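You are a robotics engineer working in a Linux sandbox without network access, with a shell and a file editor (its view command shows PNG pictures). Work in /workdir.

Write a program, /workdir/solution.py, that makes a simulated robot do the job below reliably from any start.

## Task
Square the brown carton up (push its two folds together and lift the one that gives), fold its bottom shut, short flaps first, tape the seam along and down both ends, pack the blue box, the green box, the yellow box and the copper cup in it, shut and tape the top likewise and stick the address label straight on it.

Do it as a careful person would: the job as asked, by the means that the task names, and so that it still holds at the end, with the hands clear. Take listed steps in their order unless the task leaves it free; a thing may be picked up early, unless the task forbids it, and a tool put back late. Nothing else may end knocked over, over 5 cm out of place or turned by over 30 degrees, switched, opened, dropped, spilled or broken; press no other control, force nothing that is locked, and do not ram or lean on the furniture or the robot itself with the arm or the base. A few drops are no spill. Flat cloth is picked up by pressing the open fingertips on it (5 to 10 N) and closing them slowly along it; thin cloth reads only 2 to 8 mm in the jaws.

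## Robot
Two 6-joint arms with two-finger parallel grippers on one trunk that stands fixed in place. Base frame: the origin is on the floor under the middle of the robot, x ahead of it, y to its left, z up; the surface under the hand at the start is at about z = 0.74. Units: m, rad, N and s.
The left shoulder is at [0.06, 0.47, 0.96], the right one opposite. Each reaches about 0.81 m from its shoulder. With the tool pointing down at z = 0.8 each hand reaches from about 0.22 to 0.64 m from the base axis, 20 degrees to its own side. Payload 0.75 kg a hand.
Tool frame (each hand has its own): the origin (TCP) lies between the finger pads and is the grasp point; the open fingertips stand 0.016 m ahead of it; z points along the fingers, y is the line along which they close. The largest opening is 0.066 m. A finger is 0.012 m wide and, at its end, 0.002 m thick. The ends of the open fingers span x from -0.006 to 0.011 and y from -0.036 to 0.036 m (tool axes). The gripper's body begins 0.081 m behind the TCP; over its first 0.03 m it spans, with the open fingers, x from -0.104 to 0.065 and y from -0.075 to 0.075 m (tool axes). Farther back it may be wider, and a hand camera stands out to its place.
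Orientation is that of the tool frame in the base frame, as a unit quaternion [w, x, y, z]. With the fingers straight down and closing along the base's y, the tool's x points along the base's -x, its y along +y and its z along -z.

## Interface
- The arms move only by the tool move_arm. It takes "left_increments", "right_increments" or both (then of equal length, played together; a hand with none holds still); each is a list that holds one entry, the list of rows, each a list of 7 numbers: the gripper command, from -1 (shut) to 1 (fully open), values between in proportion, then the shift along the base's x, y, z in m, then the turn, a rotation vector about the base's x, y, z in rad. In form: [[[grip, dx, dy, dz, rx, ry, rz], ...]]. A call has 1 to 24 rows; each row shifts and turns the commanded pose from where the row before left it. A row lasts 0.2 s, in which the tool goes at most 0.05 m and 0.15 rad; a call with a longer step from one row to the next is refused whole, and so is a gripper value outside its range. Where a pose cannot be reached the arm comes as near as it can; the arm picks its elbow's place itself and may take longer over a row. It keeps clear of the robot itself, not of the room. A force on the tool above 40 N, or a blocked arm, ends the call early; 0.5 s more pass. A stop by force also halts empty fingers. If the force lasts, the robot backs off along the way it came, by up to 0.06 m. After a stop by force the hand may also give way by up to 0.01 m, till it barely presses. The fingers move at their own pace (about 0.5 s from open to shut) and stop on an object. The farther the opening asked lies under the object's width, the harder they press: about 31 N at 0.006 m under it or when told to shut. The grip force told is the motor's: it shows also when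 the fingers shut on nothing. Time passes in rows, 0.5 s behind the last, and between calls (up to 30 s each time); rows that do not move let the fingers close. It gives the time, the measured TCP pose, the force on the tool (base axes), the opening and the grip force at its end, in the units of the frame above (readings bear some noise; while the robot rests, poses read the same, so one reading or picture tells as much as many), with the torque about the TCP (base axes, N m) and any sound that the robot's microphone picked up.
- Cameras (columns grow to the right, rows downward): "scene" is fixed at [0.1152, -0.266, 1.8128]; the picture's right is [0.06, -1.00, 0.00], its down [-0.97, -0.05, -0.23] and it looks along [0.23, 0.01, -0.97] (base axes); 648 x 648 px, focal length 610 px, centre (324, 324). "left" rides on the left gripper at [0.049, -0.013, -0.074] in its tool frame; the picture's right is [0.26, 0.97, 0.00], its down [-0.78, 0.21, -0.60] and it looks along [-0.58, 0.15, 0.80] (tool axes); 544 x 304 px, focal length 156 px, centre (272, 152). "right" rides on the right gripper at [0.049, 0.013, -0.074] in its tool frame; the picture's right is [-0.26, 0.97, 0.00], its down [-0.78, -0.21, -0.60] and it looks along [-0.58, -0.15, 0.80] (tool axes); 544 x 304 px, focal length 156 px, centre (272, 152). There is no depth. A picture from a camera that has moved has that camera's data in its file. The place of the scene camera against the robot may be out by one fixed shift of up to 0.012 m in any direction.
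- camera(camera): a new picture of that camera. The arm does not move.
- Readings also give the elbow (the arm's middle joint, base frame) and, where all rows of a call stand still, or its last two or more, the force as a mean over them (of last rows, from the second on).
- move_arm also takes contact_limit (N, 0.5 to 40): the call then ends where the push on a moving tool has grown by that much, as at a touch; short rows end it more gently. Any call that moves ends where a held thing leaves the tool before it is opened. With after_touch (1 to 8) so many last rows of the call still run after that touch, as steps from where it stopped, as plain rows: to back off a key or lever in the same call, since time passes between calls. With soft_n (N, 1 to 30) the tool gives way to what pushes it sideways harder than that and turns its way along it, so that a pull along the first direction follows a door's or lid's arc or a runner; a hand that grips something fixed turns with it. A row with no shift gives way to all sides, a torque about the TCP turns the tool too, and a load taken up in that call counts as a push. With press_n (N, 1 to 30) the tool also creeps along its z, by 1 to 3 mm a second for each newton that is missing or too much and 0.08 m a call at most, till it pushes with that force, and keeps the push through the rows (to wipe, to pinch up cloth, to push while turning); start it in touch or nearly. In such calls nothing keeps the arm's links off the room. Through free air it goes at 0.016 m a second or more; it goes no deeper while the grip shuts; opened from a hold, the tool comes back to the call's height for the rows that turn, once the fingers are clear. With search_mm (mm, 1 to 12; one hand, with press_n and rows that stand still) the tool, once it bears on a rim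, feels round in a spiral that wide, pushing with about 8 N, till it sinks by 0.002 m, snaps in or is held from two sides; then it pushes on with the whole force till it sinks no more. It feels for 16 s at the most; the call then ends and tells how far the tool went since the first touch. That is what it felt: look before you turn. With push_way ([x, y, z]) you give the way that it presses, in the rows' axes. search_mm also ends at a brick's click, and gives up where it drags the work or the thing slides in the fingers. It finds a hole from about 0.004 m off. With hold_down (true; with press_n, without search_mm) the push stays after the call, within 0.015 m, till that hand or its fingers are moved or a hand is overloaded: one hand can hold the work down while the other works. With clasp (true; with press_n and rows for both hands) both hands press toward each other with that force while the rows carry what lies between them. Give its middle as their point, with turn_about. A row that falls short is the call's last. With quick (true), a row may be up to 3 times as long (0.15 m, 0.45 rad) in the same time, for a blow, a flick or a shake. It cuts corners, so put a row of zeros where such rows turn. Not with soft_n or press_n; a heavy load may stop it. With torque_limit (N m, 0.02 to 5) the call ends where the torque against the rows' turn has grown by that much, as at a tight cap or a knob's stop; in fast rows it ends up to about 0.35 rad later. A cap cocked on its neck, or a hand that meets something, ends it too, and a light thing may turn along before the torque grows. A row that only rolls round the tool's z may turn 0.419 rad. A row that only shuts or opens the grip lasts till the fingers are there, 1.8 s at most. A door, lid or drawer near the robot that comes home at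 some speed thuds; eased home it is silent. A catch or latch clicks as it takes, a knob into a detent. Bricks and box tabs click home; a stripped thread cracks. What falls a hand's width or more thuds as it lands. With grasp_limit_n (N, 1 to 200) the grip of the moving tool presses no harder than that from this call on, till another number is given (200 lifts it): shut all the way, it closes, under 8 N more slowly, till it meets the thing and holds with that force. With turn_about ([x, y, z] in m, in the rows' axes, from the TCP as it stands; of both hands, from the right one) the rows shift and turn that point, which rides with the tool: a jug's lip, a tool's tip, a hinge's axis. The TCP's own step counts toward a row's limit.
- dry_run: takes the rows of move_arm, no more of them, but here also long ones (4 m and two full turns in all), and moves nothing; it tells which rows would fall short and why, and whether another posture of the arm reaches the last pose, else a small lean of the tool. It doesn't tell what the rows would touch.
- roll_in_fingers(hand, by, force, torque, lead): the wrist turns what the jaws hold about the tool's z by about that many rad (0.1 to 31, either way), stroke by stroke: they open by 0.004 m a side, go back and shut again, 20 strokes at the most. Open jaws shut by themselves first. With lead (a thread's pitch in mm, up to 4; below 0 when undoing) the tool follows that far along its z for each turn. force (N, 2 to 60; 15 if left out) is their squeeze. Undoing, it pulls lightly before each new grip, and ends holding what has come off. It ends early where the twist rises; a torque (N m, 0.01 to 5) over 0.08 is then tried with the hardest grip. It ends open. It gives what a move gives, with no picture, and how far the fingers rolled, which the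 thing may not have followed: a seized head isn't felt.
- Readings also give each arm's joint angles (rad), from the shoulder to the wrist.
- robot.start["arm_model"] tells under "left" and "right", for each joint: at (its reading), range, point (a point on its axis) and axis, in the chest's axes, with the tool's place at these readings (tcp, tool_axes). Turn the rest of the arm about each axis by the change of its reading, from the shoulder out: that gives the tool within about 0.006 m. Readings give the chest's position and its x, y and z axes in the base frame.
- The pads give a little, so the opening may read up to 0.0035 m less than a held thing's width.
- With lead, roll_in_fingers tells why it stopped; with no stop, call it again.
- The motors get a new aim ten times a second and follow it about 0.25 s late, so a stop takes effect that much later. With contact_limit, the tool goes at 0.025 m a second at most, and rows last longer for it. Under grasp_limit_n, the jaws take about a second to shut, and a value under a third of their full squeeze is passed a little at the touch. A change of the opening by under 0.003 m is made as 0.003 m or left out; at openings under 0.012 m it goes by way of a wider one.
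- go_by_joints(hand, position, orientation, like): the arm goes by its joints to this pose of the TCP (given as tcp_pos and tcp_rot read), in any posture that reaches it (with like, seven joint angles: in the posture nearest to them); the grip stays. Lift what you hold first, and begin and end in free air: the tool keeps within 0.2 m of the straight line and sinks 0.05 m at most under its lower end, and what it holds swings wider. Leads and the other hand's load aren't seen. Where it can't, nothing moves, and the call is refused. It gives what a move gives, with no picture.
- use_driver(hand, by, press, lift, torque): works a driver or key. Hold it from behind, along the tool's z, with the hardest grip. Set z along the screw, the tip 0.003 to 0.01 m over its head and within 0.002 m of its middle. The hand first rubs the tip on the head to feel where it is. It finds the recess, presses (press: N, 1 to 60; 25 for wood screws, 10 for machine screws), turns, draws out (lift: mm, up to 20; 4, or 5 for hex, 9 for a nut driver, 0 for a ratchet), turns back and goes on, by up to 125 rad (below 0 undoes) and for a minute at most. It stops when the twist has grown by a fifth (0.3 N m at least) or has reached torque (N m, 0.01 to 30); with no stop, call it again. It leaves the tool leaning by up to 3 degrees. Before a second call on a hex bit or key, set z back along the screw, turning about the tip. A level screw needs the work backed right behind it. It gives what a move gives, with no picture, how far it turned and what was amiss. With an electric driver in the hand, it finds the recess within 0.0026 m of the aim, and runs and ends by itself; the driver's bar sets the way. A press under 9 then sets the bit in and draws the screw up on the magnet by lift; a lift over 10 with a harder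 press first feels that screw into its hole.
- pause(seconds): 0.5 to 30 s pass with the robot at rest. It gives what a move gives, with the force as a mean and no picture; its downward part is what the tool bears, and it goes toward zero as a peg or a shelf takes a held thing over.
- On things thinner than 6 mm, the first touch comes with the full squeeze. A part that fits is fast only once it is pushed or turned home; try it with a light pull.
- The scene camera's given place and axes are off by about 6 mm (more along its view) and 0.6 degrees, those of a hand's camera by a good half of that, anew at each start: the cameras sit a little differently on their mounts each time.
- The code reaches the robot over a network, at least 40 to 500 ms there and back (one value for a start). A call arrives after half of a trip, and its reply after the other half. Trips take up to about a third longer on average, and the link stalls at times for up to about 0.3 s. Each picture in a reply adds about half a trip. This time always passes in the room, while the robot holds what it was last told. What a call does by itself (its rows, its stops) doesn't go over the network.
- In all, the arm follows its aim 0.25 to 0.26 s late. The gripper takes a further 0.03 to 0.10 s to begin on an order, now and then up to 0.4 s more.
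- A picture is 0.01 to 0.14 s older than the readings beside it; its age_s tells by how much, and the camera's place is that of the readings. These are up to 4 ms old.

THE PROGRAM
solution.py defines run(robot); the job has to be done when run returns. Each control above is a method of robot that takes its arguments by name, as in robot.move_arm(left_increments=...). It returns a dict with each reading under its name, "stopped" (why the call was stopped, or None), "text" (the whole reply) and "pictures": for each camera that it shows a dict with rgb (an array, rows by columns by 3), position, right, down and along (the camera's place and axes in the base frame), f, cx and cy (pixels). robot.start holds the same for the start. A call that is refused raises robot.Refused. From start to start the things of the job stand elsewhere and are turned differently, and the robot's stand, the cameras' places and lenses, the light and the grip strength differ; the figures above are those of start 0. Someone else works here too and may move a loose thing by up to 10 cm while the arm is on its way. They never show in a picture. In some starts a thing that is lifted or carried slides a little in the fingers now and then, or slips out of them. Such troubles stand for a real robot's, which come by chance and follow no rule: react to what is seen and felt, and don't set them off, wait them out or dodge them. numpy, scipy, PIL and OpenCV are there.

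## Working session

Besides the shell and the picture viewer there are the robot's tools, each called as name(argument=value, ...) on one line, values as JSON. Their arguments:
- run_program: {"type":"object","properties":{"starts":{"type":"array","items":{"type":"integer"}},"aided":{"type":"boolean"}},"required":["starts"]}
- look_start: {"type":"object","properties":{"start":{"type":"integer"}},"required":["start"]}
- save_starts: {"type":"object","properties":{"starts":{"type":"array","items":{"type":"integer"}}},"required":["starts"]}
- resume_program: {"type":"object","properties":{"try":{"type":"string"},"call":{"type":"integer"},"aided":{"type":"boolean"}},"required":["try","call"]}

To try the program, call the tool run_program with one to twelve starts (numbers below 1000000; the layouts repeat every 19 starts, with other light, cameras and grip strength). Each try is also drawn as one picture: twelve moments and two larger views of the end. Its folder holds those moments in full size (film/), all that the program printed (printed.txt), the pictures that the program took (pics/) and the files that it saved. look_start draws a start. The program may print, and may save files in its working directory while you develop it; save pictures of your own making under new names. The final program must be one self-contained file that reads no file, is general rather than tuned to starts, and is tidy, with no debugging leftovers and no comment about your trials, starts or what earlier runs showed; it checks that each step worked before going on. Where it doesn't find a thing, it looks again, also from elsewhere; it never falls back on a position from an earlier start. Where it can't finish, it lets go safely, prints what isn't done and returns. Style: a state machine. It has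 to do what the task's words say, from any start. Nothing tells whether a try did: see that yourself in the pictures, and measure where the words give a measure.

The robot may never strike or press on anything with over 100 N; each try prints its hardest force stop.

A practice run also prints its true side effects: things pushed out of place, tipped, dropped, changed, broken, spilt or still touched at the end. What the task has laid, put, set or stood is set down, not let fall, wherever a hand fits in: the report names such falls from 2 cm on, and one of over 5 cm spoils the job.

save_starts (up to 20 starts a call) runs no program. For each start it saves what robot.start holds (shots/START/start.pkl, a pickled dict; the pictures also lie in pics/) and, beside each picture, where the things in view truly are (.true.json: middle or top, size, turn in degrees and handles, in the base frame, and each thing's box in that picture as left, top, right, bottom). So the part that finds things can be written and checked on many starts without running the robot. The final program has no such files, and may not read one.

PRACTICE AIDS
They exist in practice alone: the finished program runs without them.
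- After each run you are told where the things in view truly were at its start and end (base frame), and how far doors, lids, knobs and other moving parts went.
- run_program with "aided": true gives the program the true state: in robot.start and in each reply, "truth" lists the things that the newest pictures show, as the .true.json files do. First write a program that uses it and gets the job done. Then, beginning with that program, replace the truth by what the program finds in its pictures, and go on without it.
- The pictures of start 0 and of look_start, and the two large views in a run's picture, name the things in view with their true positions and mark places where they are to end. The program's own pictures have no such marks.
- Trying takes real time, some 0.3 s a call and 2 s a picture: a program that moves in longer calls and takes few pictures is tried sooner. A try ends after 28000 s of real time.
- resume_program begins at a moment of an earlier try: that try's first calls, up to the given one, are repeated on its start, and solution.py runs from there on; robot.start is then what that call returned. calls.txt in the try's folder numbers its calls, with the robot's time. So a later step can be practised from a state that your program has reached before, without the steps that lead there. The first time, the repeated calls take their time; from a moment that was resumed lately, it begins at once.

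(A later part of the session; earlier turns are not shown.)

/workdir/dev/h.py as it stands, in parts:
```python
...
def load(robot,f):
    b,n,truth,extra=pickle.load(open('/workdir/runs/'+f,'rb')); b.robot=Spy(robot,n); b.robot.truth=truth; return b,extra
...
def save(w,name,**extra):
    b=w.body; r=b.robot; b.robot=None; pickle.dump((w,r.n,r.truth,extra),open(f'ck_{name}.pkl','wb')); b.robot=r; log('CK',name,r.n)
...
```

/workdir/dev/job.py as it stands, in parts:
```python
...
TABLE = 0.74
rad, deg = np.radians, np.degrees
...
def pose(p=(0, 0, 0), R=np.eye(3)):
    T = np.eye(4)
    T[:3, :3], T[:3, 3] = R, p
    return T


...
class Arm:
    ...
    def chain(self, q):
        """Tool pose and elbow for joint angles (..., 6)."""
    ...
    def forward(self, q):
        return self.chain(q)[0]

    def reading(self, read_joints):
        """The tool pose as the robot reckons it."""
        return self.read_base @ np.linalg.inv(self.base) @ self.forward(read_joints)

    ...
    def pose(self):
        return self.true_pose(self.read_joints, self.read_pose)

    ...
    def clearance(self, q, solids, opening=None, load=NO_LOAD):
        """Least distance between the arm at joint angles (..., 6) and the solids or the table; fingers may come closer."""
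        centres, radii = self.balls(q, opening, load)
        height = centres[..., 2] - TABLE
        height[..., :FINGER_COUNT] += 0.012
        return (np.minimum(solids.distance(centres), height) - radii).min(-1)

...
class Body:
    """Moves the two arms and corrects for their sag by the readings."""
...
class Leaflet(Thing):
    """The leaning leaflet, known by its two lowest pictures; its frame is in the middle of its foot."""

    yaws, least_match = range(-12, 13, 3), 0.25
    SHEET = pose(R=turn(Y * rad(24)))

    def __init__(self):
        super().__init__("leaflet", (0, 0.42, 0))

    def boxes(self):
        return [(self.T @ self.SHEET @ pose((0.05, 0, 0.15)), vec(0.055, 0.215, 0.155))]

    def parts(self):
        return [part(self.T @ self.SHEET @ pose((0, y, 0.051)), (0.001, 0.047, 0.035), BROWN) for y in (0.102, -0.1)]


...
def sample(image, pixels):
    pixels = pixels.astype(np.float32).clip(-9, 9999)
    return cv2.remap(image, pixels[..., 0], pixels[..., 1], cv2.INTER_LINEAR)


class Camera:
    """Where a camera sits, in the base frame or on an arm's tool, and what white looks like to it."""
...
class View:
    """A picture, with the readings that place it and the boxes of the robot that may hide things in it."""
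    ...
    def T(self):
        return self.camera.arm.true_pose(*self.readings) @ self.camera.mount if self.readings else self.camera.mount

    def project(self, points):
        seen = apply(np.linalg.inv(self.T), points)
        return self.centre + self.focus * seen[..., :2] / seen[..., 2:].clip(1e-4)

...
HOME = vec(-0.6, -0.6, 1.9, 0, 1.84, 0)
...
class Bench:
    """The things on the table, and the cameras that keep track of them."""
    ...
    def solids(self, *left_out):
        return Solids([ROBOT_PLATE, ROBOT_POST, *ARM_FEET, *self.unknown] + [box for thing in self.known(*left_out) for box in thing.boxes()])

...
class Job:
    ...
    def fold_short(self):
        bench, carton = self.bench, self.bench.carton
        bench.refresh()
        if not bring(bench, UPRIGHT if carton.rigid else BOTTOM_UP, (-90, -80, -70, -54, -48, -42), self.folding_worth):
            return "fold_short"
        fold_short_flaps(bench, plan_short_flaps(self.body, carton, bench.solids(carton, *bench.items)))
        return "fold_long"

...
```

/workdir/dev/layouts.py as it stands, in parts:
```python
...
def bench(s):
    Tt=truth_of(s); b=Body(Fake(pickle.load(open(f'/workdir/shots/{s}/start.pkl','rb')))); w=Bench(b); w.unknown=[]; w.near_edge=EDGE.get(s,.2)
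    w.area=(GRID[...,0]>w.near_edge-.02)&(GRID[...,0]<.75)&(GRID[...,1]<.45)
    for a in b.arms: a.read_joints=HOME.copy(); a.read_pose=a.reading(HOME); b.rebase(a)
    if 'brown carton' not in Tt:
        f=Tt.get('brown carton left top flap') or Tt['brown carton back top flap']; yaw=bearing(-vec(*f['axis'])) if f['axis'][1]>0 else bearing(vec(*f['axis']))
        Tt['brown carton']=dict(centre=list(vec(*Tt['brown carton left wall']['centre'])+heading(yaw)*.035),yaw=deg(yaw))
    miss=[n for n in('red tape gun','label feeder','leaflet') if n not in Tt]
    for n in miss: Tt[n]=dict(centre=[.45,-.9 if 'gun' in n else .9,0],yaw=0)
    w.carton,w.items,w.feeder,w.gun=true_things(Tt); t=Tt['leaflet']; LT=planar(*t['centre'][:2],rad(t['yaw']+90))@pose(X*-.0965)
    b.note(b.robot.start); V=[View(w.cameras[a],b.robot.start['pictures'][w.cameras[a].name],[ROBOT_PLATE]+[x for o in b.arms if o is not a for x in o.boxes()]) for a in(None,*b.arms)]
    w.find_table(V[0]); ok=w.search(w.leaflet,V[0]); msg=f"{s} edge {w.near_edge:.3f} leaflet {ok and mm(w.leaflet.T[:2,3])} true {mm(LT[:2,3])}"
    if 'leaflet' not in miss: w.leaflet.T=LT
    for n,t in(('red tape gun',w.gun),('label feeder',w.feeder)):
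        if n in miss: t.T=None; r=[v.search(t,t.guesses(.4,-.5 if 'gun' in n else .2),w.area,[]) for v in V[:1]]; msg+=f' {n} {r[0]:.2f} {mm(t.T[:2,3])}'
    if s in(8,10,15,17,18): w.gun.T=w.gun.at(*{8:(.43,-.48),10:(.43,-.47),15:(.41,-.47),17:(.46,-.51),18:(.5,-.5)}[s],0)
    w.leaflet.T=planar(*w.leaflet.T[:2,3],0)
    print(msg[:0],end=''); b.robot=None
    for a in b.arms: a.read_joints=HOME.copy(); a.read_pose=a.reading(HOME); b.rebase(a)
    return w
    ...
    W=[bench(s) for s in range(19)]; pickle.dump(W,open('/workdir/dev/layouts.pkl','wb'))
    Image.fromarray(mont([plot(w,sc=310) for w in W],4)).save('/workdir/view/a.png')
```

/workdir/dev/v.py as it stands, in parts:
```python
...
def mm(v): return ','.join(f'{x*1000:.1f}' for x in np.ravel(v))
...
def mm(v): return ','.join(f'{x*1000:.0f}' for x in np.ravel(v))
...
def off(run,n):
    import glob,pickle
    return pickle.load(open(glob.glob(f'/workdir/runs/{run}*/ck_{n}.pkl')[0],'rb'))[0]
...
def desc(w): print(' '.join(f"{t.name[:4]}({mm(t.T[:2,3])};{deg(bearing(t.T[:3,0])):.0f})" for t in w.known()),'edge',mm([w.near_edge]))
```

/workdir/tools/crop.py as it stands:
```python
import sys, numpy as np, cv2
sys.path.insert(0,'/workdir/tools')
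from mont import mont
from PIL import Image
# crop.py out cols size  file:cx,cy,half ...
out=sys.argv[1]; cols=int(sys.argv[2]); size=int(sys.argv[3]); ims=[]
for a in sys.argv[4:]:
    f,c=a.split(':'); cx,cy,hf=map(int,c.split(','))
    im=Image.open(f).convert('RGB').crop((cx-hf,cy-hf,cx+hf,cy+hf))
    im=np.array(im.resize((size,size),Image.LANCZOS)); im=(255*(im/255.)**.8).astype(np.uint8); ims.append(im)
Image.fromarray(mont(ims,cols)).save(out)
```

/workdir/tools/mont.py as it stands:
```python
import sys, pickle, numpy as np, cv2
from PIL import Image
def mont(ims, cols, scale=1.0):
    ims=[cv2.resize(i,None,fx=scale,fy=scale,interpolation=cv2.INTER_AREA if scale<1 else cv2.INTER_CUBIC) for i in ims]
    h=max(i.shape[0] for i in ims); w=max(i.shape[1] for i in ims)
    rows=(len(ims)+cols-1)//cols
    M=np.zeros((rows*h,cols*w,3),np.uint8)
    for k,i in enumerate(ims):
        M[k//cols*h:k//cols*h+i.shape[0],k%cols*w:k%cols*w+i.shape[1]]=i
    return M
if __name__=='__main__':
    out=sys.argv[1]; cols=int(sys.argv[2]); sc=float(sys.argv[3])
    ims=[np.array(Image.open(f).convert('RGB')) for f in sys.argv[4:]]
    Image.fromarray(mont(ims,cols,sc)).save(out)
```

```bash
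cd /workdir && cut -c1-150 runs/124_start54/log.txt | head -34; grep -n -B1 -A1 "copper" runs/124_start42/log.txt | cut -c1-150 | head -14
```

```text
0 survey
95 square
    96 seen C(534,-242) y-99 r90 a3/178 s0,0,0,0 l0,0,0,0 [] err cart(-1,-6;-0)
  > 96 take left copper cup
122 square
    126 seen C(534,-242) y-99 r90 a3/178 s0,0,0,0 l0,0,0,0 [] err cart(-1,-6;-0)
  > 126 take left yellow box
151 square
    156 seen C(534,-242) y-99 r90 a3/178 s0,0,0,0 l0,0,0,0 [] err cart(-1,-6;-0)
  > 156 slide right blue box
173 square
    178 seen C(534,-242) y-99 r90 a3/178 s0,0,0,0 l0,0,0,0 [] err cart(-1,-6;-0)
  > 178 take right blue box
205 square
    210 seen C(534,-242) y-99 r90 a3/178 s0,0,0,0 l0,0,0,0 [] err cart(-1,-6;-0)
  > 210 take left blue box
    233 ['heard: thud']
235 square
    239 seen C(534,-242) y-99 r90 a3/178 s0,0,0,0 l0,0,0,0 [] err cart(-1,-6;-0)
  > 239 slide right carton
253 square
    257 seen C(459,-159) y-82 r90 a3/178 s0,0,0,0 l0,0,0,0 [] err cart(-1,-4;-1)
  > 257 raise_walls
333 square
    337 seen C(296,-718) y89 r90 a64/93 s0,0,0,0 l0,-3,1,-1 [] err cart(-40,-29;-12)
  > 337 raise_walls
    338 ['heard: thud']
  SETBACK 341 the carton is not where it was ['square', 'g', 'raise_walls', 'confirm']
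347 square
    349 seen C(296,-718) y89 r90 a64/[] s0,0,0,0 l1,-3,0,-0 [] err cart(544,-190;65)
  SETBACK 349 the carton is not to be seen ['square', 'refresh', 'refresh']
352 square
    353 seen C(296,-718) y89 r90 a64/[] s0,0,0,0 l2,-3,2,2 [] err cart(544,-190;65)
  SETBACK 353 the carton is not to be seen ['square', 'refresh', 'refresh']
6-    129 seen C(327,-164) y-85 r90 a3/178 s0,0,0,0 l0,0,0,0 [] err cart(-2,1;-0)
7:  > 129 take left copper cup
8-151 square
--
28-    357 seen C(361,-62) y-87 r90 a34/35 s0,0,0,0 l0,1,-2,3 [] err cart(-2,3;-0)
29:  > 357 take left copper cup
30:  SETBACK 369 the copper cup is not between the fingers ['square', 'store_one', '<genexpr>', 'transfer', 'g', 'take', 'check_hold']
31-375 square
32-    379 seen C(361,-62) y-87 r90 a34/35 s0,0,0,0 l0,0,-3,4 [] err cart(-2,3;-0)
33:  > 379 take left copper cup
34-403 square
--
54-496 END fold_short cart(-2,1;0) labe(-1,2;-1) tape(-1,1;1) gree(-1,2;-1) yell(-3,4;-1) blue(-3,4;0) copp(0,5;-78) leaf(-1,1;0)
55:497  address(563,154,815)y-69t0 blue(269,351,756)y-120t0 copper(508,273,761)y-102t0 green(413,276,754)y91t0 yellow(325,272,752)y68t0
```

View /workdir/runs/124_start54/film.png

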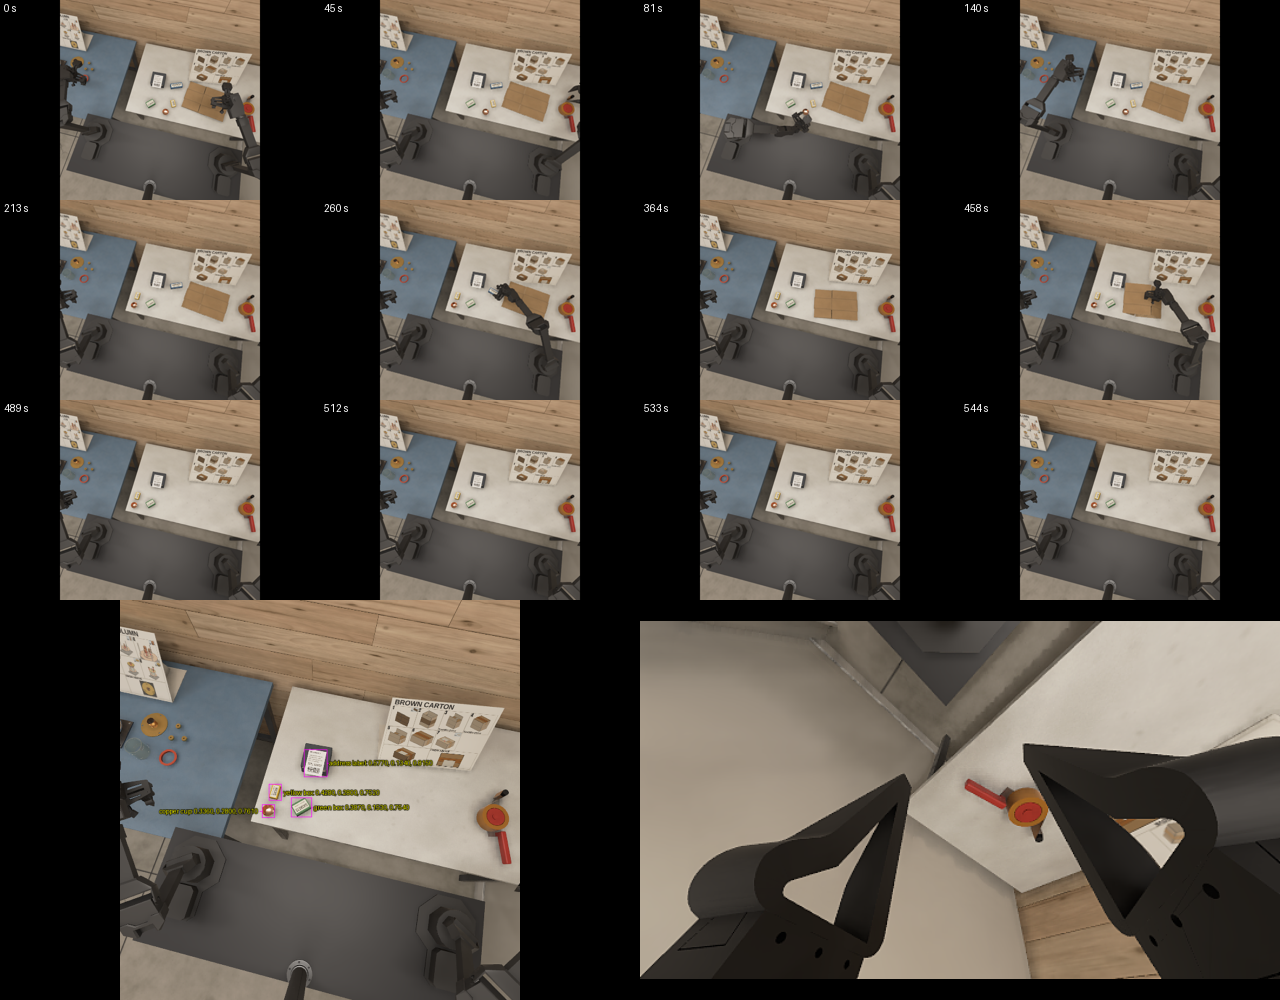

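```bash
cd /workdir && ls shots | tr '\n' ' '; cat src/45_seeing.py; sed -n 1,40p src/40_things.py; cat dev/v.py | head -50
```

```text
0 1 10 11 12 13 14 15 16 17 18 2 3 4 5 6 7 8 9 # ---------------------------------------------------------------- seeing

CELL = 0.004
GRID_X, GRID_Y = np.arange(0.1, 0.85, CELL), np.arange(-0.85, 0.55, CELL)
GRID = np.stack(np.meshgrid(GRID_X, GRID_Y, [TABLE], indexing="ij"), -1)[:, :, 0]
Edges = namedtuple("Edges", "index local pixels normals expected")


def rim(piece, eye):
    """The edges that make a part's outline as seen from the eye, in its unit shape."""
    hull = piece.hull
    front = hull.equations @ np.linalg.solve(piece.M, np.append(eye, 1)) > 0
    faces, opposite = np.nonzero(front[:, None] & ~front[hull.neighbors])
    return hull.points[hull.simplices[faces[:, None], (opposite[:, None] + (1, 2)) % 3]]


def entry(piece, eye, points):
    """At what share of the way from the eye to each point a part begins; infinite where the ray misses it."""
    planes = piece.hull.equations @ np.linalg.inv(piece.M)
    rate = (points - eye) @ planes[:, :3].T + 1e-12
    share = -(planes @ np.append(eye, 1)) / rate
    first, last = np.where(rate < 0, share, 0).max(1), np.where(rate > 0, share, np.inf).min(1)
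    return np.where(first < last, first, np.inf)


def sample(image, pixels):
    pixels = pixels.astype(np.float32).clip(-9, 9999)
    return cv2.remap(image, pixels[..., 0], pixels[..., 1], cv2.INTER_LINEAR)


class Camera:
    """Where a camera sits, in the base frame or on an arm's tool, and what white looks like to it."""

    def __init__(self, arm=None):
        self.arm, self.name = arm, arm.side if arm else "scene"
        self.mount = self.given = self.white = None


class View:
    """A picture, with the readings that place it and the boxes of the robot that may hide things in it."""

    def __init__(self, camera, picture, screens):
        self.camera, self.screens = camera, [part(T, half) for T, half in screens]
        self.focus, self.centre = picture["f"], vec(picture["cx"], picture["cy"]) - 0.5
        self.readings = camera.arm and (camera.arm.read_joints, camera.arm.read_pose)
        rgb = picture["rgb"].astype(np.float32)
        if camera.mount is None:
            given = pose(picture["position"], axes(picture["along"], x=picture["right"]))
            camera.mount = camera.given = np.linalg.inv(camera.arm.read_pose) @ given if camera.arm else given
            seen = self.on_table(rgb)[(GRID_X > 0.25) & (GRID_X < 0.55)].reshape(-1, 3)
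            light = seen.min(1)
            camera.white = np.median(seen[light >= np.quantile(light[light > 0], 0.85)], 0)
        self.rgb = cv2.GaussianBlur(rgb / camera.white, (0, 0), 0.6)
        self.hsv = cv2.cvtColor(self.rgb, cv2.COLOR_RGB2HSV)
        self.hsv[..., 0] = (self.hsv[..., 0] + 60) % 360 - 60

    @property
    def T(self):
        return self.camera.arm.true_pose(*self.readings) @ self.camera.mount if self.readings else self.camera.mount

    def project(self, points):
        seen = apply(np.linalg.inv(self.T), points)
        return self.centre + self.focus * seen[..., :2] / seen[..., 2:].clip(1e-4)

    def mask(self, tint):
        tint = SHADED_YELLOW if tint is YELLOW and self.readings else tint
        return ((self.hsv >= tint.low) & (self.hsv <= tint.high)).all(-1).astype(np.float32)

    def on_table(self, image):
        """The picture laid onto the table's grid."""
        return sample(image, self.project(GRID))

    def cover(self, piece, origin, shape):
        """The cells of a grid on the table that a part hides."""
        eye, points = self.T[:3, 3], apply(piece.M, piece.hull.points)
        shadow = eye + (points - eye) * ((eye[2] - TABLE) / (eye[2] - points[:, 2:]).clip(0.01))
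        outline = cv2.convexHull(np.int32(16 * (shadow - origin)[:, 1::-1] / CELL))
        return cv2.fillConvexPoly(np.zeros(shape, np.uint8), outline, 1, shift=4) > 0

    def outline(self, parts, others):
        """Points on the outline of the parts that ought to show: their part, their place on it and the way out."""
        T, eye, found = self.T, self.T[:3, 3], []
        for i, piece in enumerate(parts):
            for a, b in rim(piece, eye):
                rays = unit(apply(piece.M, [a, b]) - eye)
                normal = unit(np.cross(*rays))
                normal *= np.sign(normal @ (eye - apply(piece.M, piece.hull.points.mean(0))))
                count = math.ceil(np.linalg.norm(rays[1] - rays[0]) * self.focus / 4 - 0.25)
                found += [(i, *local, *normal) for local in a + (b - a) * (np.arange(count)[:, None] + 0.5) / max(count, 1)]
        found = np.array(found)
        index, local, normals = found[:, 0].astype(int), found[:, 1:4], found[:, 4:]
        points = on_parts(parts, index, local)
        beside = points + normals * 2.5 * np.linalg.norm(points - eye, axis=1, keepdims=True) / self.focus
        pixels = self.project(points)
        shows = ((pixels > 3) & (pixels < np.array(self.rgb.shape[1::-1]) - 4)).all(1)
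        for piece in parts + others + self.screens:
            alike = np.array([mine.tint == piece.tint for mine in parts])[index]
            shows &= entry(piece, eye, beside) > np.where(alike, 1e9, 0.99)
        return index[shows], local[shows], pixels[shows], unit(normals[shows] @ T[:3, :2])

    def edges(self, parts, others, reach):
        """Where the outline of the parts is in fact, if within reach (px) of where it is expected."""
        index, local, pixels, normals = self.outline(parts, others)
        found, open_ = np.zeros(len(index), bool), np.ones(len(index), bool)
        offsets = np.arange(-reach - 3, reach + 3.1, 0.5)
        for tint in {parts[i].tint for i in index}:
            mine = np.array([piece.tint == tint for piece in parts])[index]
            lines = pixels[mine, None] + normals[mine, None] * offsets[:, None]
            level, inside = sample(self.rgb, lines) @ tint.mix, sample(self.mask(tint), lines) > 0.4
            shaded = sample(self.mask(DARK) if self.readings and tint not in (DARK, WHITE) else 0 * self.rgb[..., 0], lines) > 0.5
            drop = level[:, 4:-8] - level[:, 8:-4]
            fits = (inside[:, 1:-11] | inside[:, 3:-9]) & ~inside[:, 12:] & ~shaded[:, 12:] & (drop > 0.04)
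            rows, best = np.arange(len(drop)), np.where(fits, drop, 0).argmax(1).clip(1, drop.shape[1] - 2)
            before, peak, after = (drop[rows, best + step] for step in (-1, 0, 1))
            shift = offsets[6 + best] + 0.25 * ((after - before) / (2 * peak - before - after).clip(1e-6)).clip(-2, 2)
            pixels[mine] += normals[mine] * shift[:, None]
            found[mine], open_[mine] = fits[rows, best], ~shaded[:, len(offsets) // 2 + 6]
        return Edges(index[found], local[found], pixels[found], normals[found], np.count_nonzero(open_ | found))

    def misses(self, parts, edges):
        return ((self.project(on_parts(parts, edges.index, edges.local)) - edges.pixels) * edges.normals).sum(1)

    def agreement(self, thing, others):
        """The share of the thing's outline that is seen where it should be, and how many points of it ought to show."""
        parts = thing.parts()
        edges = self.edges(parts, others, 3)
        return np.count_nonzero(np.abs(self.misses(parts, edges)) < 2) / max(edges.expected, 1), edges.expected

    def search(self, thing, poses, area, others):
        """Slide the thing, from each of the poses, over the area's cells; put it where its colours match best."""
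        size, best, seen = 161, (0.0, poses[0]), {}
        taken = np.any([self.cover(piece, GRID[0, 0], area.shape) for piece in others] + [np.zeros_like(area)], 0)
        for thing.T in poses:
            parts = thing.parts()
            origin = thing.T[:3, 3] - CELL * (size // 2)
            covers = [self.cover(piece, origin, (size, size)) for piece in parts]
            score = 0
            for tint in {piece.tint for piece in parts}:
                if tint not in seen:
                    seen[tint] = self.on_table(self.mask(tint)) * ~taken
                inside = np.zeros((size, size), bool)
                for piece, cover in zip(parts, covers):
                    inside[cover] = piece.tint == tint
                around = cv2.dilate(np.uint8(inside), np.ones((9, 9))) > inside
                kernel = np.float32(inside / max(inside.sum(), 1) - around / max(around.sum(), 1))
                score = score + cv2.filter2D(seen[tint], -1, kernel, borderType=cv2.BORDER_CONSTANT)
            cell = np.unravel_index(np.argmax(score * area), area.shape)
            if score[cell] > best[0]:
                best = (score[cell], moved(thing.T, flat(GRID[cell] - thing.T[:3, 3])))
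        thing.T = best[1]
        return best[0]


def on_parts(parts, index, local):
    M = np.array([piece.M for piece in parts])[index]
    return np.einsum("nij,nj->ni", M[:, :3, :3], local) + M[:, :3, 3]


# Something that a fit may change: put(values) sets it, now holds its present values, spread tells how large they likely are.
Knob = namedtuple("Knob", "put now spread")


def number_knob(owner, name, spread, expected):
    return Knob(lambda values: setattr(owner, name, expected + values.reshape(np.shape(expected))),
                np.atleast_1d(getattr(owner, name) - expected), np.atleast_1d(spread))


def flap_knob(flaps, key, spread):
    present = flaps[key]
    return Knob(lambda values: flaps.update({key: present + values[0]}), np.zeros(1), vec(spread))


def pose_knob(owner, name, frame, spread, expected=None):
    """Shifts along and turns about the axes of the frame, away from the expected pose (or the present one)."""
    present = np.linalg.inv(frame) @ getattr(owner, name)
    start = present if expected is None else np.linalg.inv(frame) @ expected
    now = present @ np.linalg.inv(start)
    return Knob(lambda values: setattr(owner, name, frame @ pose(values[:3], turn(values[3:])) @ start),
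                np.r_[now[:3, 3], turn_of(now[:3, :3])], np.array(spread))


def table_knob(thing):
    return pose_knob(thing, "T", pose(thing.T[:3, 3]), (0.04, 0.04, 0, 0, 0, 0.2))


def adjust(views, things, knobs, others=(), reaches=(10, 5, 3)):
    """Turn the knobs till the things' outlines lie on the edges seen in the views."""
    spread = np.concatenate([knob.spread for knob in knobs])
    splits = np.cumsum([len(knob.spread) for knob in knobs])[:-1]
    free = np.diag(spread)[spread > 0]
    x = np.concatenate([knob.now for knob in knobs])[spread > 0] / spread[spread > 0]

    def misses(values, sightings):
        for knob, mine in zip(knobs, np.split(values @ free, splits)):
            knob.put(mine)
        parts = {thing: thing.parts() for thing in things}
        return np.concatenate([view.misses(parts[thing], edges) for view, thing, edges in sightings])

    for reach in reaches:
        sightings = [(view, thing, view.edges(thing.parts(), [piece for other in (*things, *others) if other is not thing
                                                              for piece in other.parts()], reach))
                     for view in views for thing in things]
        now = misses(x, sightings)
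        slope = np.column_stack([(misses(x + step, sightings) - now) / 1e-3 for step in 1e-3 * np.eye(len(x))])
        change = np.zeros(len(x))
        for width in reach * vec(1, 0.7, 0.5, 0.35, 0.25, 0.25, 0.25):
            weighted = slope.T / (1 + ((now + slope @ change) / width) ** 2) / (reach / 2) ** 2
            change = -np.linalg.solve(weighted @ slope + np.eye(len(x)), weighted @ now + x)
        x += change
        misses(x, sightings)
# ---------------------------------------------------------------- things

# A colour: its bounds in hue, saturation and brightness (the table has 1), and the mix of red, green and blue
# that drops at the edge of something that has it.
Tint = namedtuple("Tint", "low high mix")
BROWN = Tint((18, 0.22, 0.12), (42, 1, 2), (1, 0, -1))
ORANGE = Tint((20, 0.55, 0.15), (42, 1, 2), (1, 0, -1))
COPPER = Tint((2, 0.2, 0.2), (27, 1, 2), (1.5, -1, -0.5))
RED = Tint((-20, 0.45, 0.2), (12, 1, 2), (1, -1, 0))
YELLOW = Tint((41, 0.35, 0.25), (62, 1, 2), (0.5, 0.5, -1))
SHADED_YELLOW = YELLOW._replace(low=(34, 0.38, 0.25))
GREEN = Tint((85, 0.18, 0.15), (165, 1, 2), (-1, 2, -1))
BLUE = Tint((190, 0.3, 0.15), (235, 1, 2), (-1, 0, 1))
WHITE = Tint((-60, 0, 0.68), (300, 0.16, 2), (0.3, 0.3, 0.3))
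DARK = Tint((-60, 0, 0), (300, 0.33, 0.5), (-0.3, -0.3, -0.3))

# What a thing looks like is given in parts: a unit shape, the matrix that sizes and places it, and a colour.
Part = namedtuple("Part", "hull M tint")
CUBE = ConvexHull(list(itertools.product((1, -1), repeat=3)))
DRUM, BOWL = (ConvexHull([heading(angle) * (1 if z > 0 else foot) + Z * z for angle in rad(np.arange(0, 360, 15)) for z in (1, -1)])
              for foot in (1, 0.82))


def part(T, half, tint=None, hull=CUBE):
    return Part(hull, T * np.append(half, 1), tint)


def corners(boxes):
    return np.concatenate([apply(T, CUBE.points * half) for T, half in boxes])


ROBOT_PLATE = (pose((-0.12, 0, 0.797)), (0.297, 0.6, 0.036))
ROBOT_POST = (pose((-0.29, 0, 1.2)), (0.09, 0.08, 0.5))
ARM_FEET = [(pose((0.06, y, 0.85)), (0.103, 0.08, 0.05)) for y in (0.47, -0.47)]


class Thing:
    """Something that stands on the table, as a box with x along its length. T is None till it has been seen."""

    yaws, least_match = range(0, 180, 10), 0.12
from job import *
import pickle,time,sys
from PIL import Image
sys.path.insert(0,'/workdir/tools'); from mont import mont
np.set_printoptions(precision=2,suppress=True,linewidth=200)
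def mm(v): return ','.join(f'{x*1000:.1f}' for x in np.ravel(v))
def draw(view,things,scale=2,reach=3,others=()):
    im=cv2.resize((view.rgb*200).clip(0,255).astype(np.uint8),None,fx=scale,fy=scale,interpolation=cv2.INTER_CUBIC)
    for t in things:
        oth=[p for o in (*things,*others) if o is not t for p in o.parts()]
        for u in view.outline(t.parts(),oth)[2]: cv2.circle(im,tuple(np.int32((u+.5)*scale)),1,(255,0,255),-1)
        for u in view.edges(t.parts(),oth,reach).pixels: cv2.circle(im,tuple(np.int32((u+.5)*scale)),1,(0,255,0),-1)
    return im
def views_of(D):
    arms={s:Arm(s) for s in SIDES}; cams={'scene':Camera(),**{s:Camera(arms[s]) for s in SIDES}}; V=[]
    for d in D:
        for s,a in arms.items(): a.read_joints=d['q'][s]; a.read_pose=d['T'][s]; a.opening=d['w'][s]
        V.append(View(cams[d['cam']],d['P'],[ROBOT_PLATE]+[b for s,a in arms.items() if s!=d['cam'] for b in a.boxes()]))
    return arms,cams,V
def terr(t,Tt):
    n={'carton':'brown carton','tape gun':'red tape gun'}.get(t.name,t.name)
    if n not in Tt: return '-'
    off=90 if 'feeder' in n else 0
    return f"{t.name[:4]}({mm(t.T[:2,3]-Tt[n]['centre'][:2])};{deg(wrap(bearing(t.T[:3,0])-rad(Tt[n]['yaw']+off),math.pi)):.1f})"
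def true_things(Tt):
    c=Tt['brown carton']; P={n:vec(*t['centre']) for n,t in Tt.items() if 'centre' in t}
    y0=rad(c['yaw']); C=Carton(angle=FLAT); C.T=resting(*c["centre"][:2],y0,ON_FRONT)
    nm={'brown carton':C.wall(True,-1),'brown carton back wall':C.wall(True,1),'brown carton left wall':C.wall(False,-1),'brown carton right wall':C.wall(False,1)}
    for w,l,s in(('front',1,-1),('back',1,1),('left',0,-1),('right',0,1)):
        for e,en in((BOTTOM,'bottom'),(TOP,'top')): nm[f'brown carton {w} {en} flap']=C.flap(bool(l),e,s)@pose(Z*FLAP/2)
    A=np.array([(C.T@T)[:3,3] for n,T in nm.items() if n in P]); B=np.array([P[n] for n in nm if n in P])
    a,b=A-A.mean(0),B-B.mean(0); th=math.atan2(np.cross(a,b)[:,2].sum(),(a*b)[:,:2].sum())
    C.T=moved(swung(C.T,A.mean(0),Z*th),flat(B.mean(0)-A.mean(0))); C.res=apply(np.linalg.inv(C.T),B)-np.array([T[:3,3] for n,T in nm.items() if n in P])
    items=make_items()
    for i in items: i.T=i.at(*Tt[i.name]['centre'][:2],rad(Tt[i.name]['yaw']))
    F=Feeder(); t=Tt['label feeder']; F.T=F.at(*t['centre'][:2],rad(t['yaw']-90))
    G=Gun(); t=Tt['red tape gun']; G.T=G.at(*t['centre'][:2],rad(t['yaw']))
    return C,items,F,G
def mm(v): return ','.join(f'{x*1000:.0f}' for x in np.ravel(v))
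def why(arm,path,solids,opening=None,load=NO_LOAD,fl=False):
    q,sp=arm.inverse(np.array(path),fl); q=np.unwrap(q,axis=0); g=arm.clearance(q,solids,opening,load)
    print(' spare',mm(sp),'\n gap',mm(g)); [print(f' q{i+1}',','.join(f'{v:.0f}' for v in deg(q[:,i]))) for i in(3,4,5)]
def off(run,n):
    import glob,pickle
    return pickle.load(open(glob.glob(f'/workdir/runs/{run}*/ck_{n}.pkl')[0],'rb'))[0]
def vj(s,k): return pickle.load(open(f'/tmp/vj_{s}_{k}.pkl','rb'))
def desc(w): print(' '.join(f"{t.name[:4]}({mm(t.T[:2,3])};{deg(bearing(t.T[:3,0])):.0f})" for t in w.known()),'edge',mm([w.near_edge]))
```

```bash
cd /workdir && cat > /tmp/t.py <<'EOF'
from v import *
import glob
ims=[]
GX,GY=np.arange(0.1,0.85,0.005),np.arange(-0.85,0.75,0.005)
G=np.stack(np.meshgrid(GX,GY,[TABLE],indexing='ij'),-1)[:,:,0]
for s in range(19):
    st=pickle.load(open(f'/workdir/shots/{s}/start.pkl','rb'))
    v=View(Camera(),st['pictures']['scene'],[])
    im=(sample(v.rgb,v.project(G))*220).clip(0,255).astype(np.uint8)[::-1,::-1].copy()
    for y in (0.3,0.4,-0.5): im[::4,np.argmin(abs(GY[::-1]-y))]=(255,0,0)
    cv2.putText(im,str(s),(3,14),0,.5,(255,255,0),1)
    ims.append(im)
ims.append(0*im)
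Image.fromarray(np.vstack([np.hstack(ims[i:i+4]) for i in range(0,20,4)])).save('/workdir/view/a.png')
EOF
tools/py /tmp/t.py
```

```text
(no output)
```

View /workdir/view/a.png

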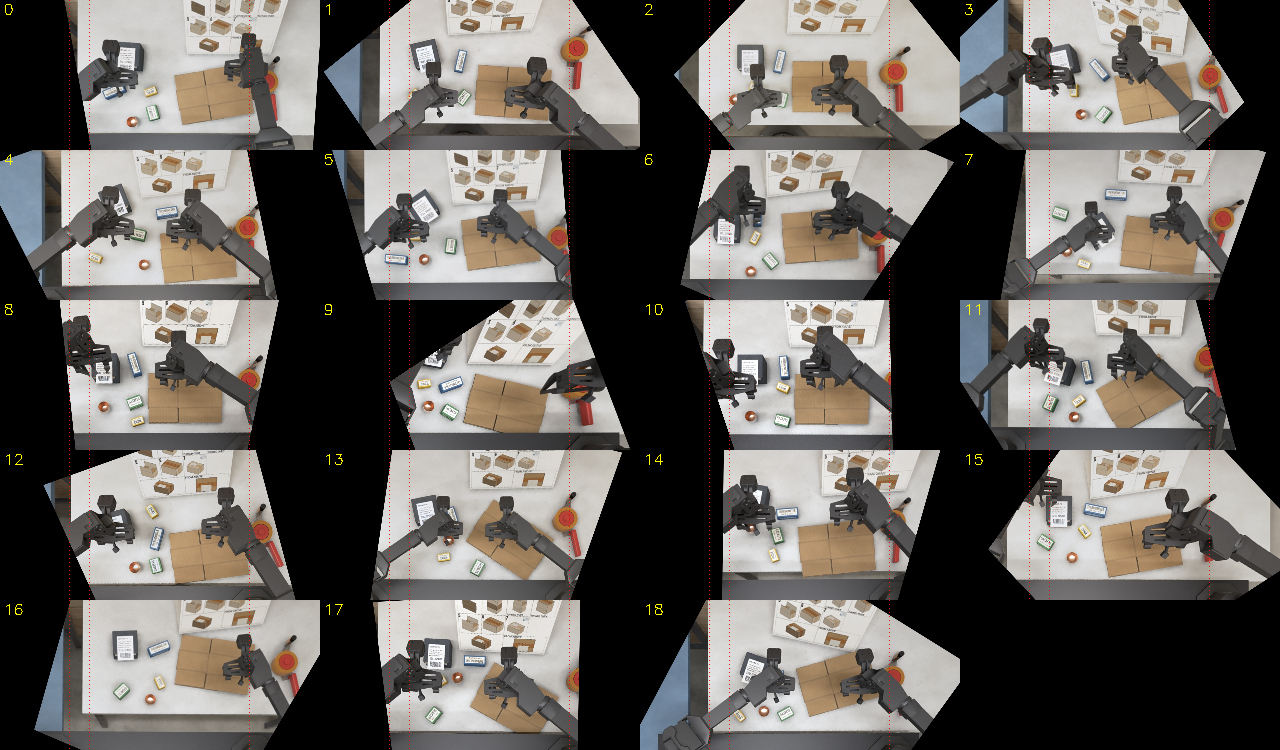

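```bash
cd /workdir && cat > /tmp/t.py <<'EOF'
from v import *
import glob
for run,n in(('124_start42',369),('124_start40',383)):
    j,k,truth,last=pickle.load(open(glob.glob(f'/workdir/runs/{run}/ck_sb{n}.pkl')[0],'rb')); a=j.body.left; c=j.bench.items[3]
    print(run,'w',mm([a.width]),'cup',mm(c.T[:3,3]),mm(c.half),truth['copper cup']['centre'],'tcp',mm(a.pose[:3,3]),'z',a.pose[:3,2],'y',a.pose[:3,1],a.held is not None)
for run,n in(('124_start40',408),('124_start50',384),('124_start40',455),('124_start42',473),('124_start42',484)):
    j,k,truth,last=pickle.load(open(glob.glob(f'/workdir/runs/{run}/ck_sb{n}.pkl')[0],'rb')); a=j.body.right; w=j.bench
    print(run,n,'q',a.read_joints,'tcp',mm(a.pose[:3,3]),'clear',mm([a.clearance(a.joints,w.solids())]),'left',j.body.left.read_joints); desc(w); print(deg(w.carton.angle))
EOF
tools/py /tmp/t.py; sed -n 405,412p runs/124_start40/calls.txt; sed -n 1,32p dev/virtual.py; tools/py tools/crop.py 2>&1 | tail -1; python3 tools/mont.py view/a.png 2 1 runs/124_start42/p_sv369.png runs/124_start40/p_sv383.png
```

```text
124_start42 w 0 cup 341,161,761 26,26,21 [0.305, 0.103, 0.761] tcp 340,166,777 z [ 0.   -0.01 -1.  ] y [-0.98  0.18 -0.01] False
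124_start40 w 0 cup 355,261,761 26,26,21 [0.37, 0.165, 0.761] tcp 357,263,775 z [-0.  0. -1.] y [-0.43  0.9   0.  ] False
124_start40 408 q [ 0.71  0.61  1.48 -0.01  1.03  0.62] tcp 428,-157,819 clear 1 left [-0.6  -0.59  1.9   0.    1.84  0.  ]
cart(422,-90;-90) labe(549,183;180) tape(447,-513;2) gree(436,302;120) yell(508,350;120) blue(316,350;30) copp(372,164;0) leaf(684,-202;0) edge 232
32.94896647793269
124_start50 384 q [ 0.64  0.44  1.81 -0.01  0.92  2.51] tcp 391,-221,816 clear -5 left [-0.6  -0.59  1.91 -0.    1.84 -0.  ]
cart(380,-180;-70) labe(466,154;-165) tape(407,-549;25) gree(436,302;90) yell(316,158;60) blue(265,354;61) copp(340,278;0) leaf(632,-170;3) edge 192
58.8348471072225
124_start40 455 q [-0.12 -0.54  1.82  0.01  1.44  0.47] tcp 324,-499,1151 clear 144 left [-0.6  -0.59  1.91  0.    1.84 -0.  ]
cart(442,-110;-100) labe(549,183;180) tape(447,-513;2) gree(436,302;120) yell(508,350;120) blue(316,350;30) copp(372,164;0) leaf(684,-202;0) edge 232
30.273163512867832
124_start42 473 q [ 0.89 -0.56  1.74 -0.85  1.6   0.95] tcp 309,-404,1230 clear 141 left [-0.6  -0.59  1.91  0.    1.84 -0.  ]
cart(363,-58;-87) labe(586,165;-160) tape(418,-479;1) gree(412,278;90) yell(322,276;67) blue(266,355;60) copp(508,278;0) leaf(648,-166;6) edge 188
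92.9181630749961
124_start42 484 q [ 0.89 -0.55  1.73 -0.84  1.61  0.95] tcp 310,-403,1230 clear 141 left [-0.6  -0.59  1.91 -0.    1.84 -0.  ]
cart(363,-58;-87) labe(586,165;-160) tape(418,-479;1) gree(412,278;90) yell(322,276;67) blue(266,355;60) copp(508,278;0) leaf(648,-166;6) edge 188
92.94350581229746
405 578.0 s move_arm
406 579.1 s move_arm
407 580.5 s move_arm
408 581.6 s move_arm
409 582.7 s camera
410 584.6 s move_arm
411 585.9 s move_arm
412 587.3 s move_arm
"""kinematic run: tools/py dev/virtual.py [-v] seed layouts..."""
from v import *
import job as J, traceback, os
W=None; notes={}; state=''
def note(k,v,text): 
    if v<notes.get((state,k),(0,))[0]: notes[state,k]=(v,text)
def at(arm,q): arm.read_joints=q; arm.read_pose=arm.told=arm.aim=arm.forward(q); arm.lead=np.zeros(6)
def check(body,qs):
    B={a:a.balls(qs.get(a,a.joints[None]),None,a.load) for a in body.arms}; (A,ra),(C,rc)=B.values()
    note('arms',(np.linalg.norm(A[:,:,None]-C[:,None],axis=3)-ra[:,None]-rc).min()-.004,'')
    for a in qs:
        c,r=a.balls(qs[a]); c,r=c[:,FINGER_COUNT:],r[FINGER_COUNT:]
        for t in W.known(W.carton,a.held and a.held[0]): note(a.side+'/'+t.name,(Solids(t.boxes()).distance(c)-r).min(),'')
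        note(a.side+'/plate',(Solids([ROBOT_PLATE]).distance(c)-r).min(),'')
def play(s,tracks,**k):
    qs={}
    for a,P in tracks.items():
        q,room=a.follow(np.concatenate([[a.pose],P]),a.flipped); qs[a]=q[1:]; note(a.side+'/limit',room+.1,'')
        if room<-.12: s.rebase(*tracks); return False
    check(s,qs)
    for a in qs: at(a,qs[a][-1]); a.width=.003
    s.n+=1; return True
def gbj(s,a,q): check(s,{a:np.linspace(a.joints,q,8)}); at(a,q); s.n+=1; return True
def drift(mm_,dg):
    c=W.carton; c.T=moved(swung(c.T,c.T[:3,3],Z*rad(rng.normal(*dg))),flat(rng.normal(0,mm_/1000,3))) if SEED else c.T
def after(name,fn,owner=J):
    f=getattr(owner,name); setattr(owner,name,lambda *a,**k:(f(*a,**k),fn(*a))[0])
Body.play=play; Body.go_by_joints=gbj; Body.call=lambda s,*a,**k:setattr(s,'heard',['rip'])
Bench.refresh=lambda s:s.park(); Bench.fit_flaps=lambda s:s.carton.set_flaps(s.carton.long,SQUARE); Bench.look=Bench.glance=Bench.confirm=lambda *a:None; Bench.locate=Bench.refine=lambda *a:True
J.check_hold=lambda *a:None; J.holds_gun=lambda a:W.gun.T is None or state in('fetch_gun','shift_gun'); Strip.rips=lambda s:setattr(s.body,'heard',['rip','snap']) or 1
J.seam_is_taped=lambda *a:True; J.tape_shows=lambda *a:np.ones(26,bool); J.watch_label=lambda b,g:g; J.is_packed=lambda b,v,i:i.T[2,3]>TABLE+i.half[2]+.003
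def wg(b,g=()): b.gun.hold=gun_in_hand(GUN_SWING); b.body.right.load=gun_balls(b.gun.hold); return b.gun.hold
IndexError: list index out of range
```

View /workdir/view/a.png

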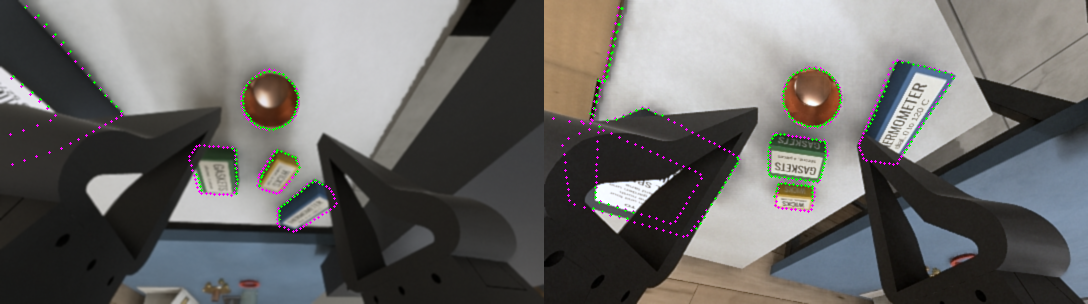

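```bash
cd /workdir && cat > /tmp/t.py <<'EOF'
from v import *
import glob, job as J
j=off('124_start42',469); w=j.bench; b=j.body
class Stop(Exception): pass
Bench.refresh=lambda s:None
for a in b.arms: a.read_joints=HOME.copy(); a.read_pose=a.told=a.reading(HOME); a.aim=a.pose
def gbj(s,a,q):
    print('q',q-a.offsets,'tcp',mm(a.forward(q)[:3,3]),'z',a.forward(q)[:3,2],'elbow',mm(a.chain(q)[1])); return True
Body.go_by_joints=gbj; Body.grip=lambda *a:None
def go(*a,**k): raise Stop
Body.go=go
try: j.fold_short()
except Stop: pass
EOF
tools/py /tmp/t.py; sed -n 469,475p runs/124_start42/calls.txt; sed -n 452,457p runs/124_start40/calls.txt; grep -c refused runs/1[01]*/log.txt | grep -v ':0'
```

```text
q [ 0.28 -0.41  1.87 -0.42  1.68  0.18] tcp 302,-483,1106 z [ 0.08 -0.38 -0.92] elbow -1,-487,1257
q [ 0.67 -0.26  1.94 -0.92  1.59  0.36] tcp 360,-436,1111 z [ 0.4  -0.68 -0.61] elbow 45,-484,1263
q [ 1.06 -0.12  2.01 -1.42  1.51  0.54] tcp 385,-303,1138 z [ 0.85 -0.5  -0.17] elbow 74,-453,1263
q [ 1.45  0.02  2.08 -1.92  1.42  0.72] tcp 298,-119,1153 z [0.97 0.15 0.22] elbow 73,-408,1258
q [ 1.84  0.16  2.15 -2.42  1.34  0.9 ] tcp 72,5,1128 z [0.47 0.78 0.4 ] elbow 38,-369,1246
q [ 1.73  0.27  2.22 -2.2   1.25  1.04] tcp 146,-8,1018 z [0.67 0.74 0.1 ] elbow 44,-337,1233
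q [ 1.63  0.38  2.3  -1.99  1.16  1.18] tcp 209,-59,916 z [ 0.82  0.55 -0.17] elbow 55,-306,1217
469 807.2 s camera
470 808.3 s camera
471 816.2 s move_arm
472 818.2 s go_by_joints
473 820.5 s go_by_joints
474 821.9 s camera
475 824.1 s move_arm
452 645.7 s move_arm
453 647.0 s go_by_joints
454 648.3 s go_by_joints
455 649.9 s go_by_joints
456 650.8 s camera
457 652.6 s move_arm
runs/101_start0/log.txt:1
```

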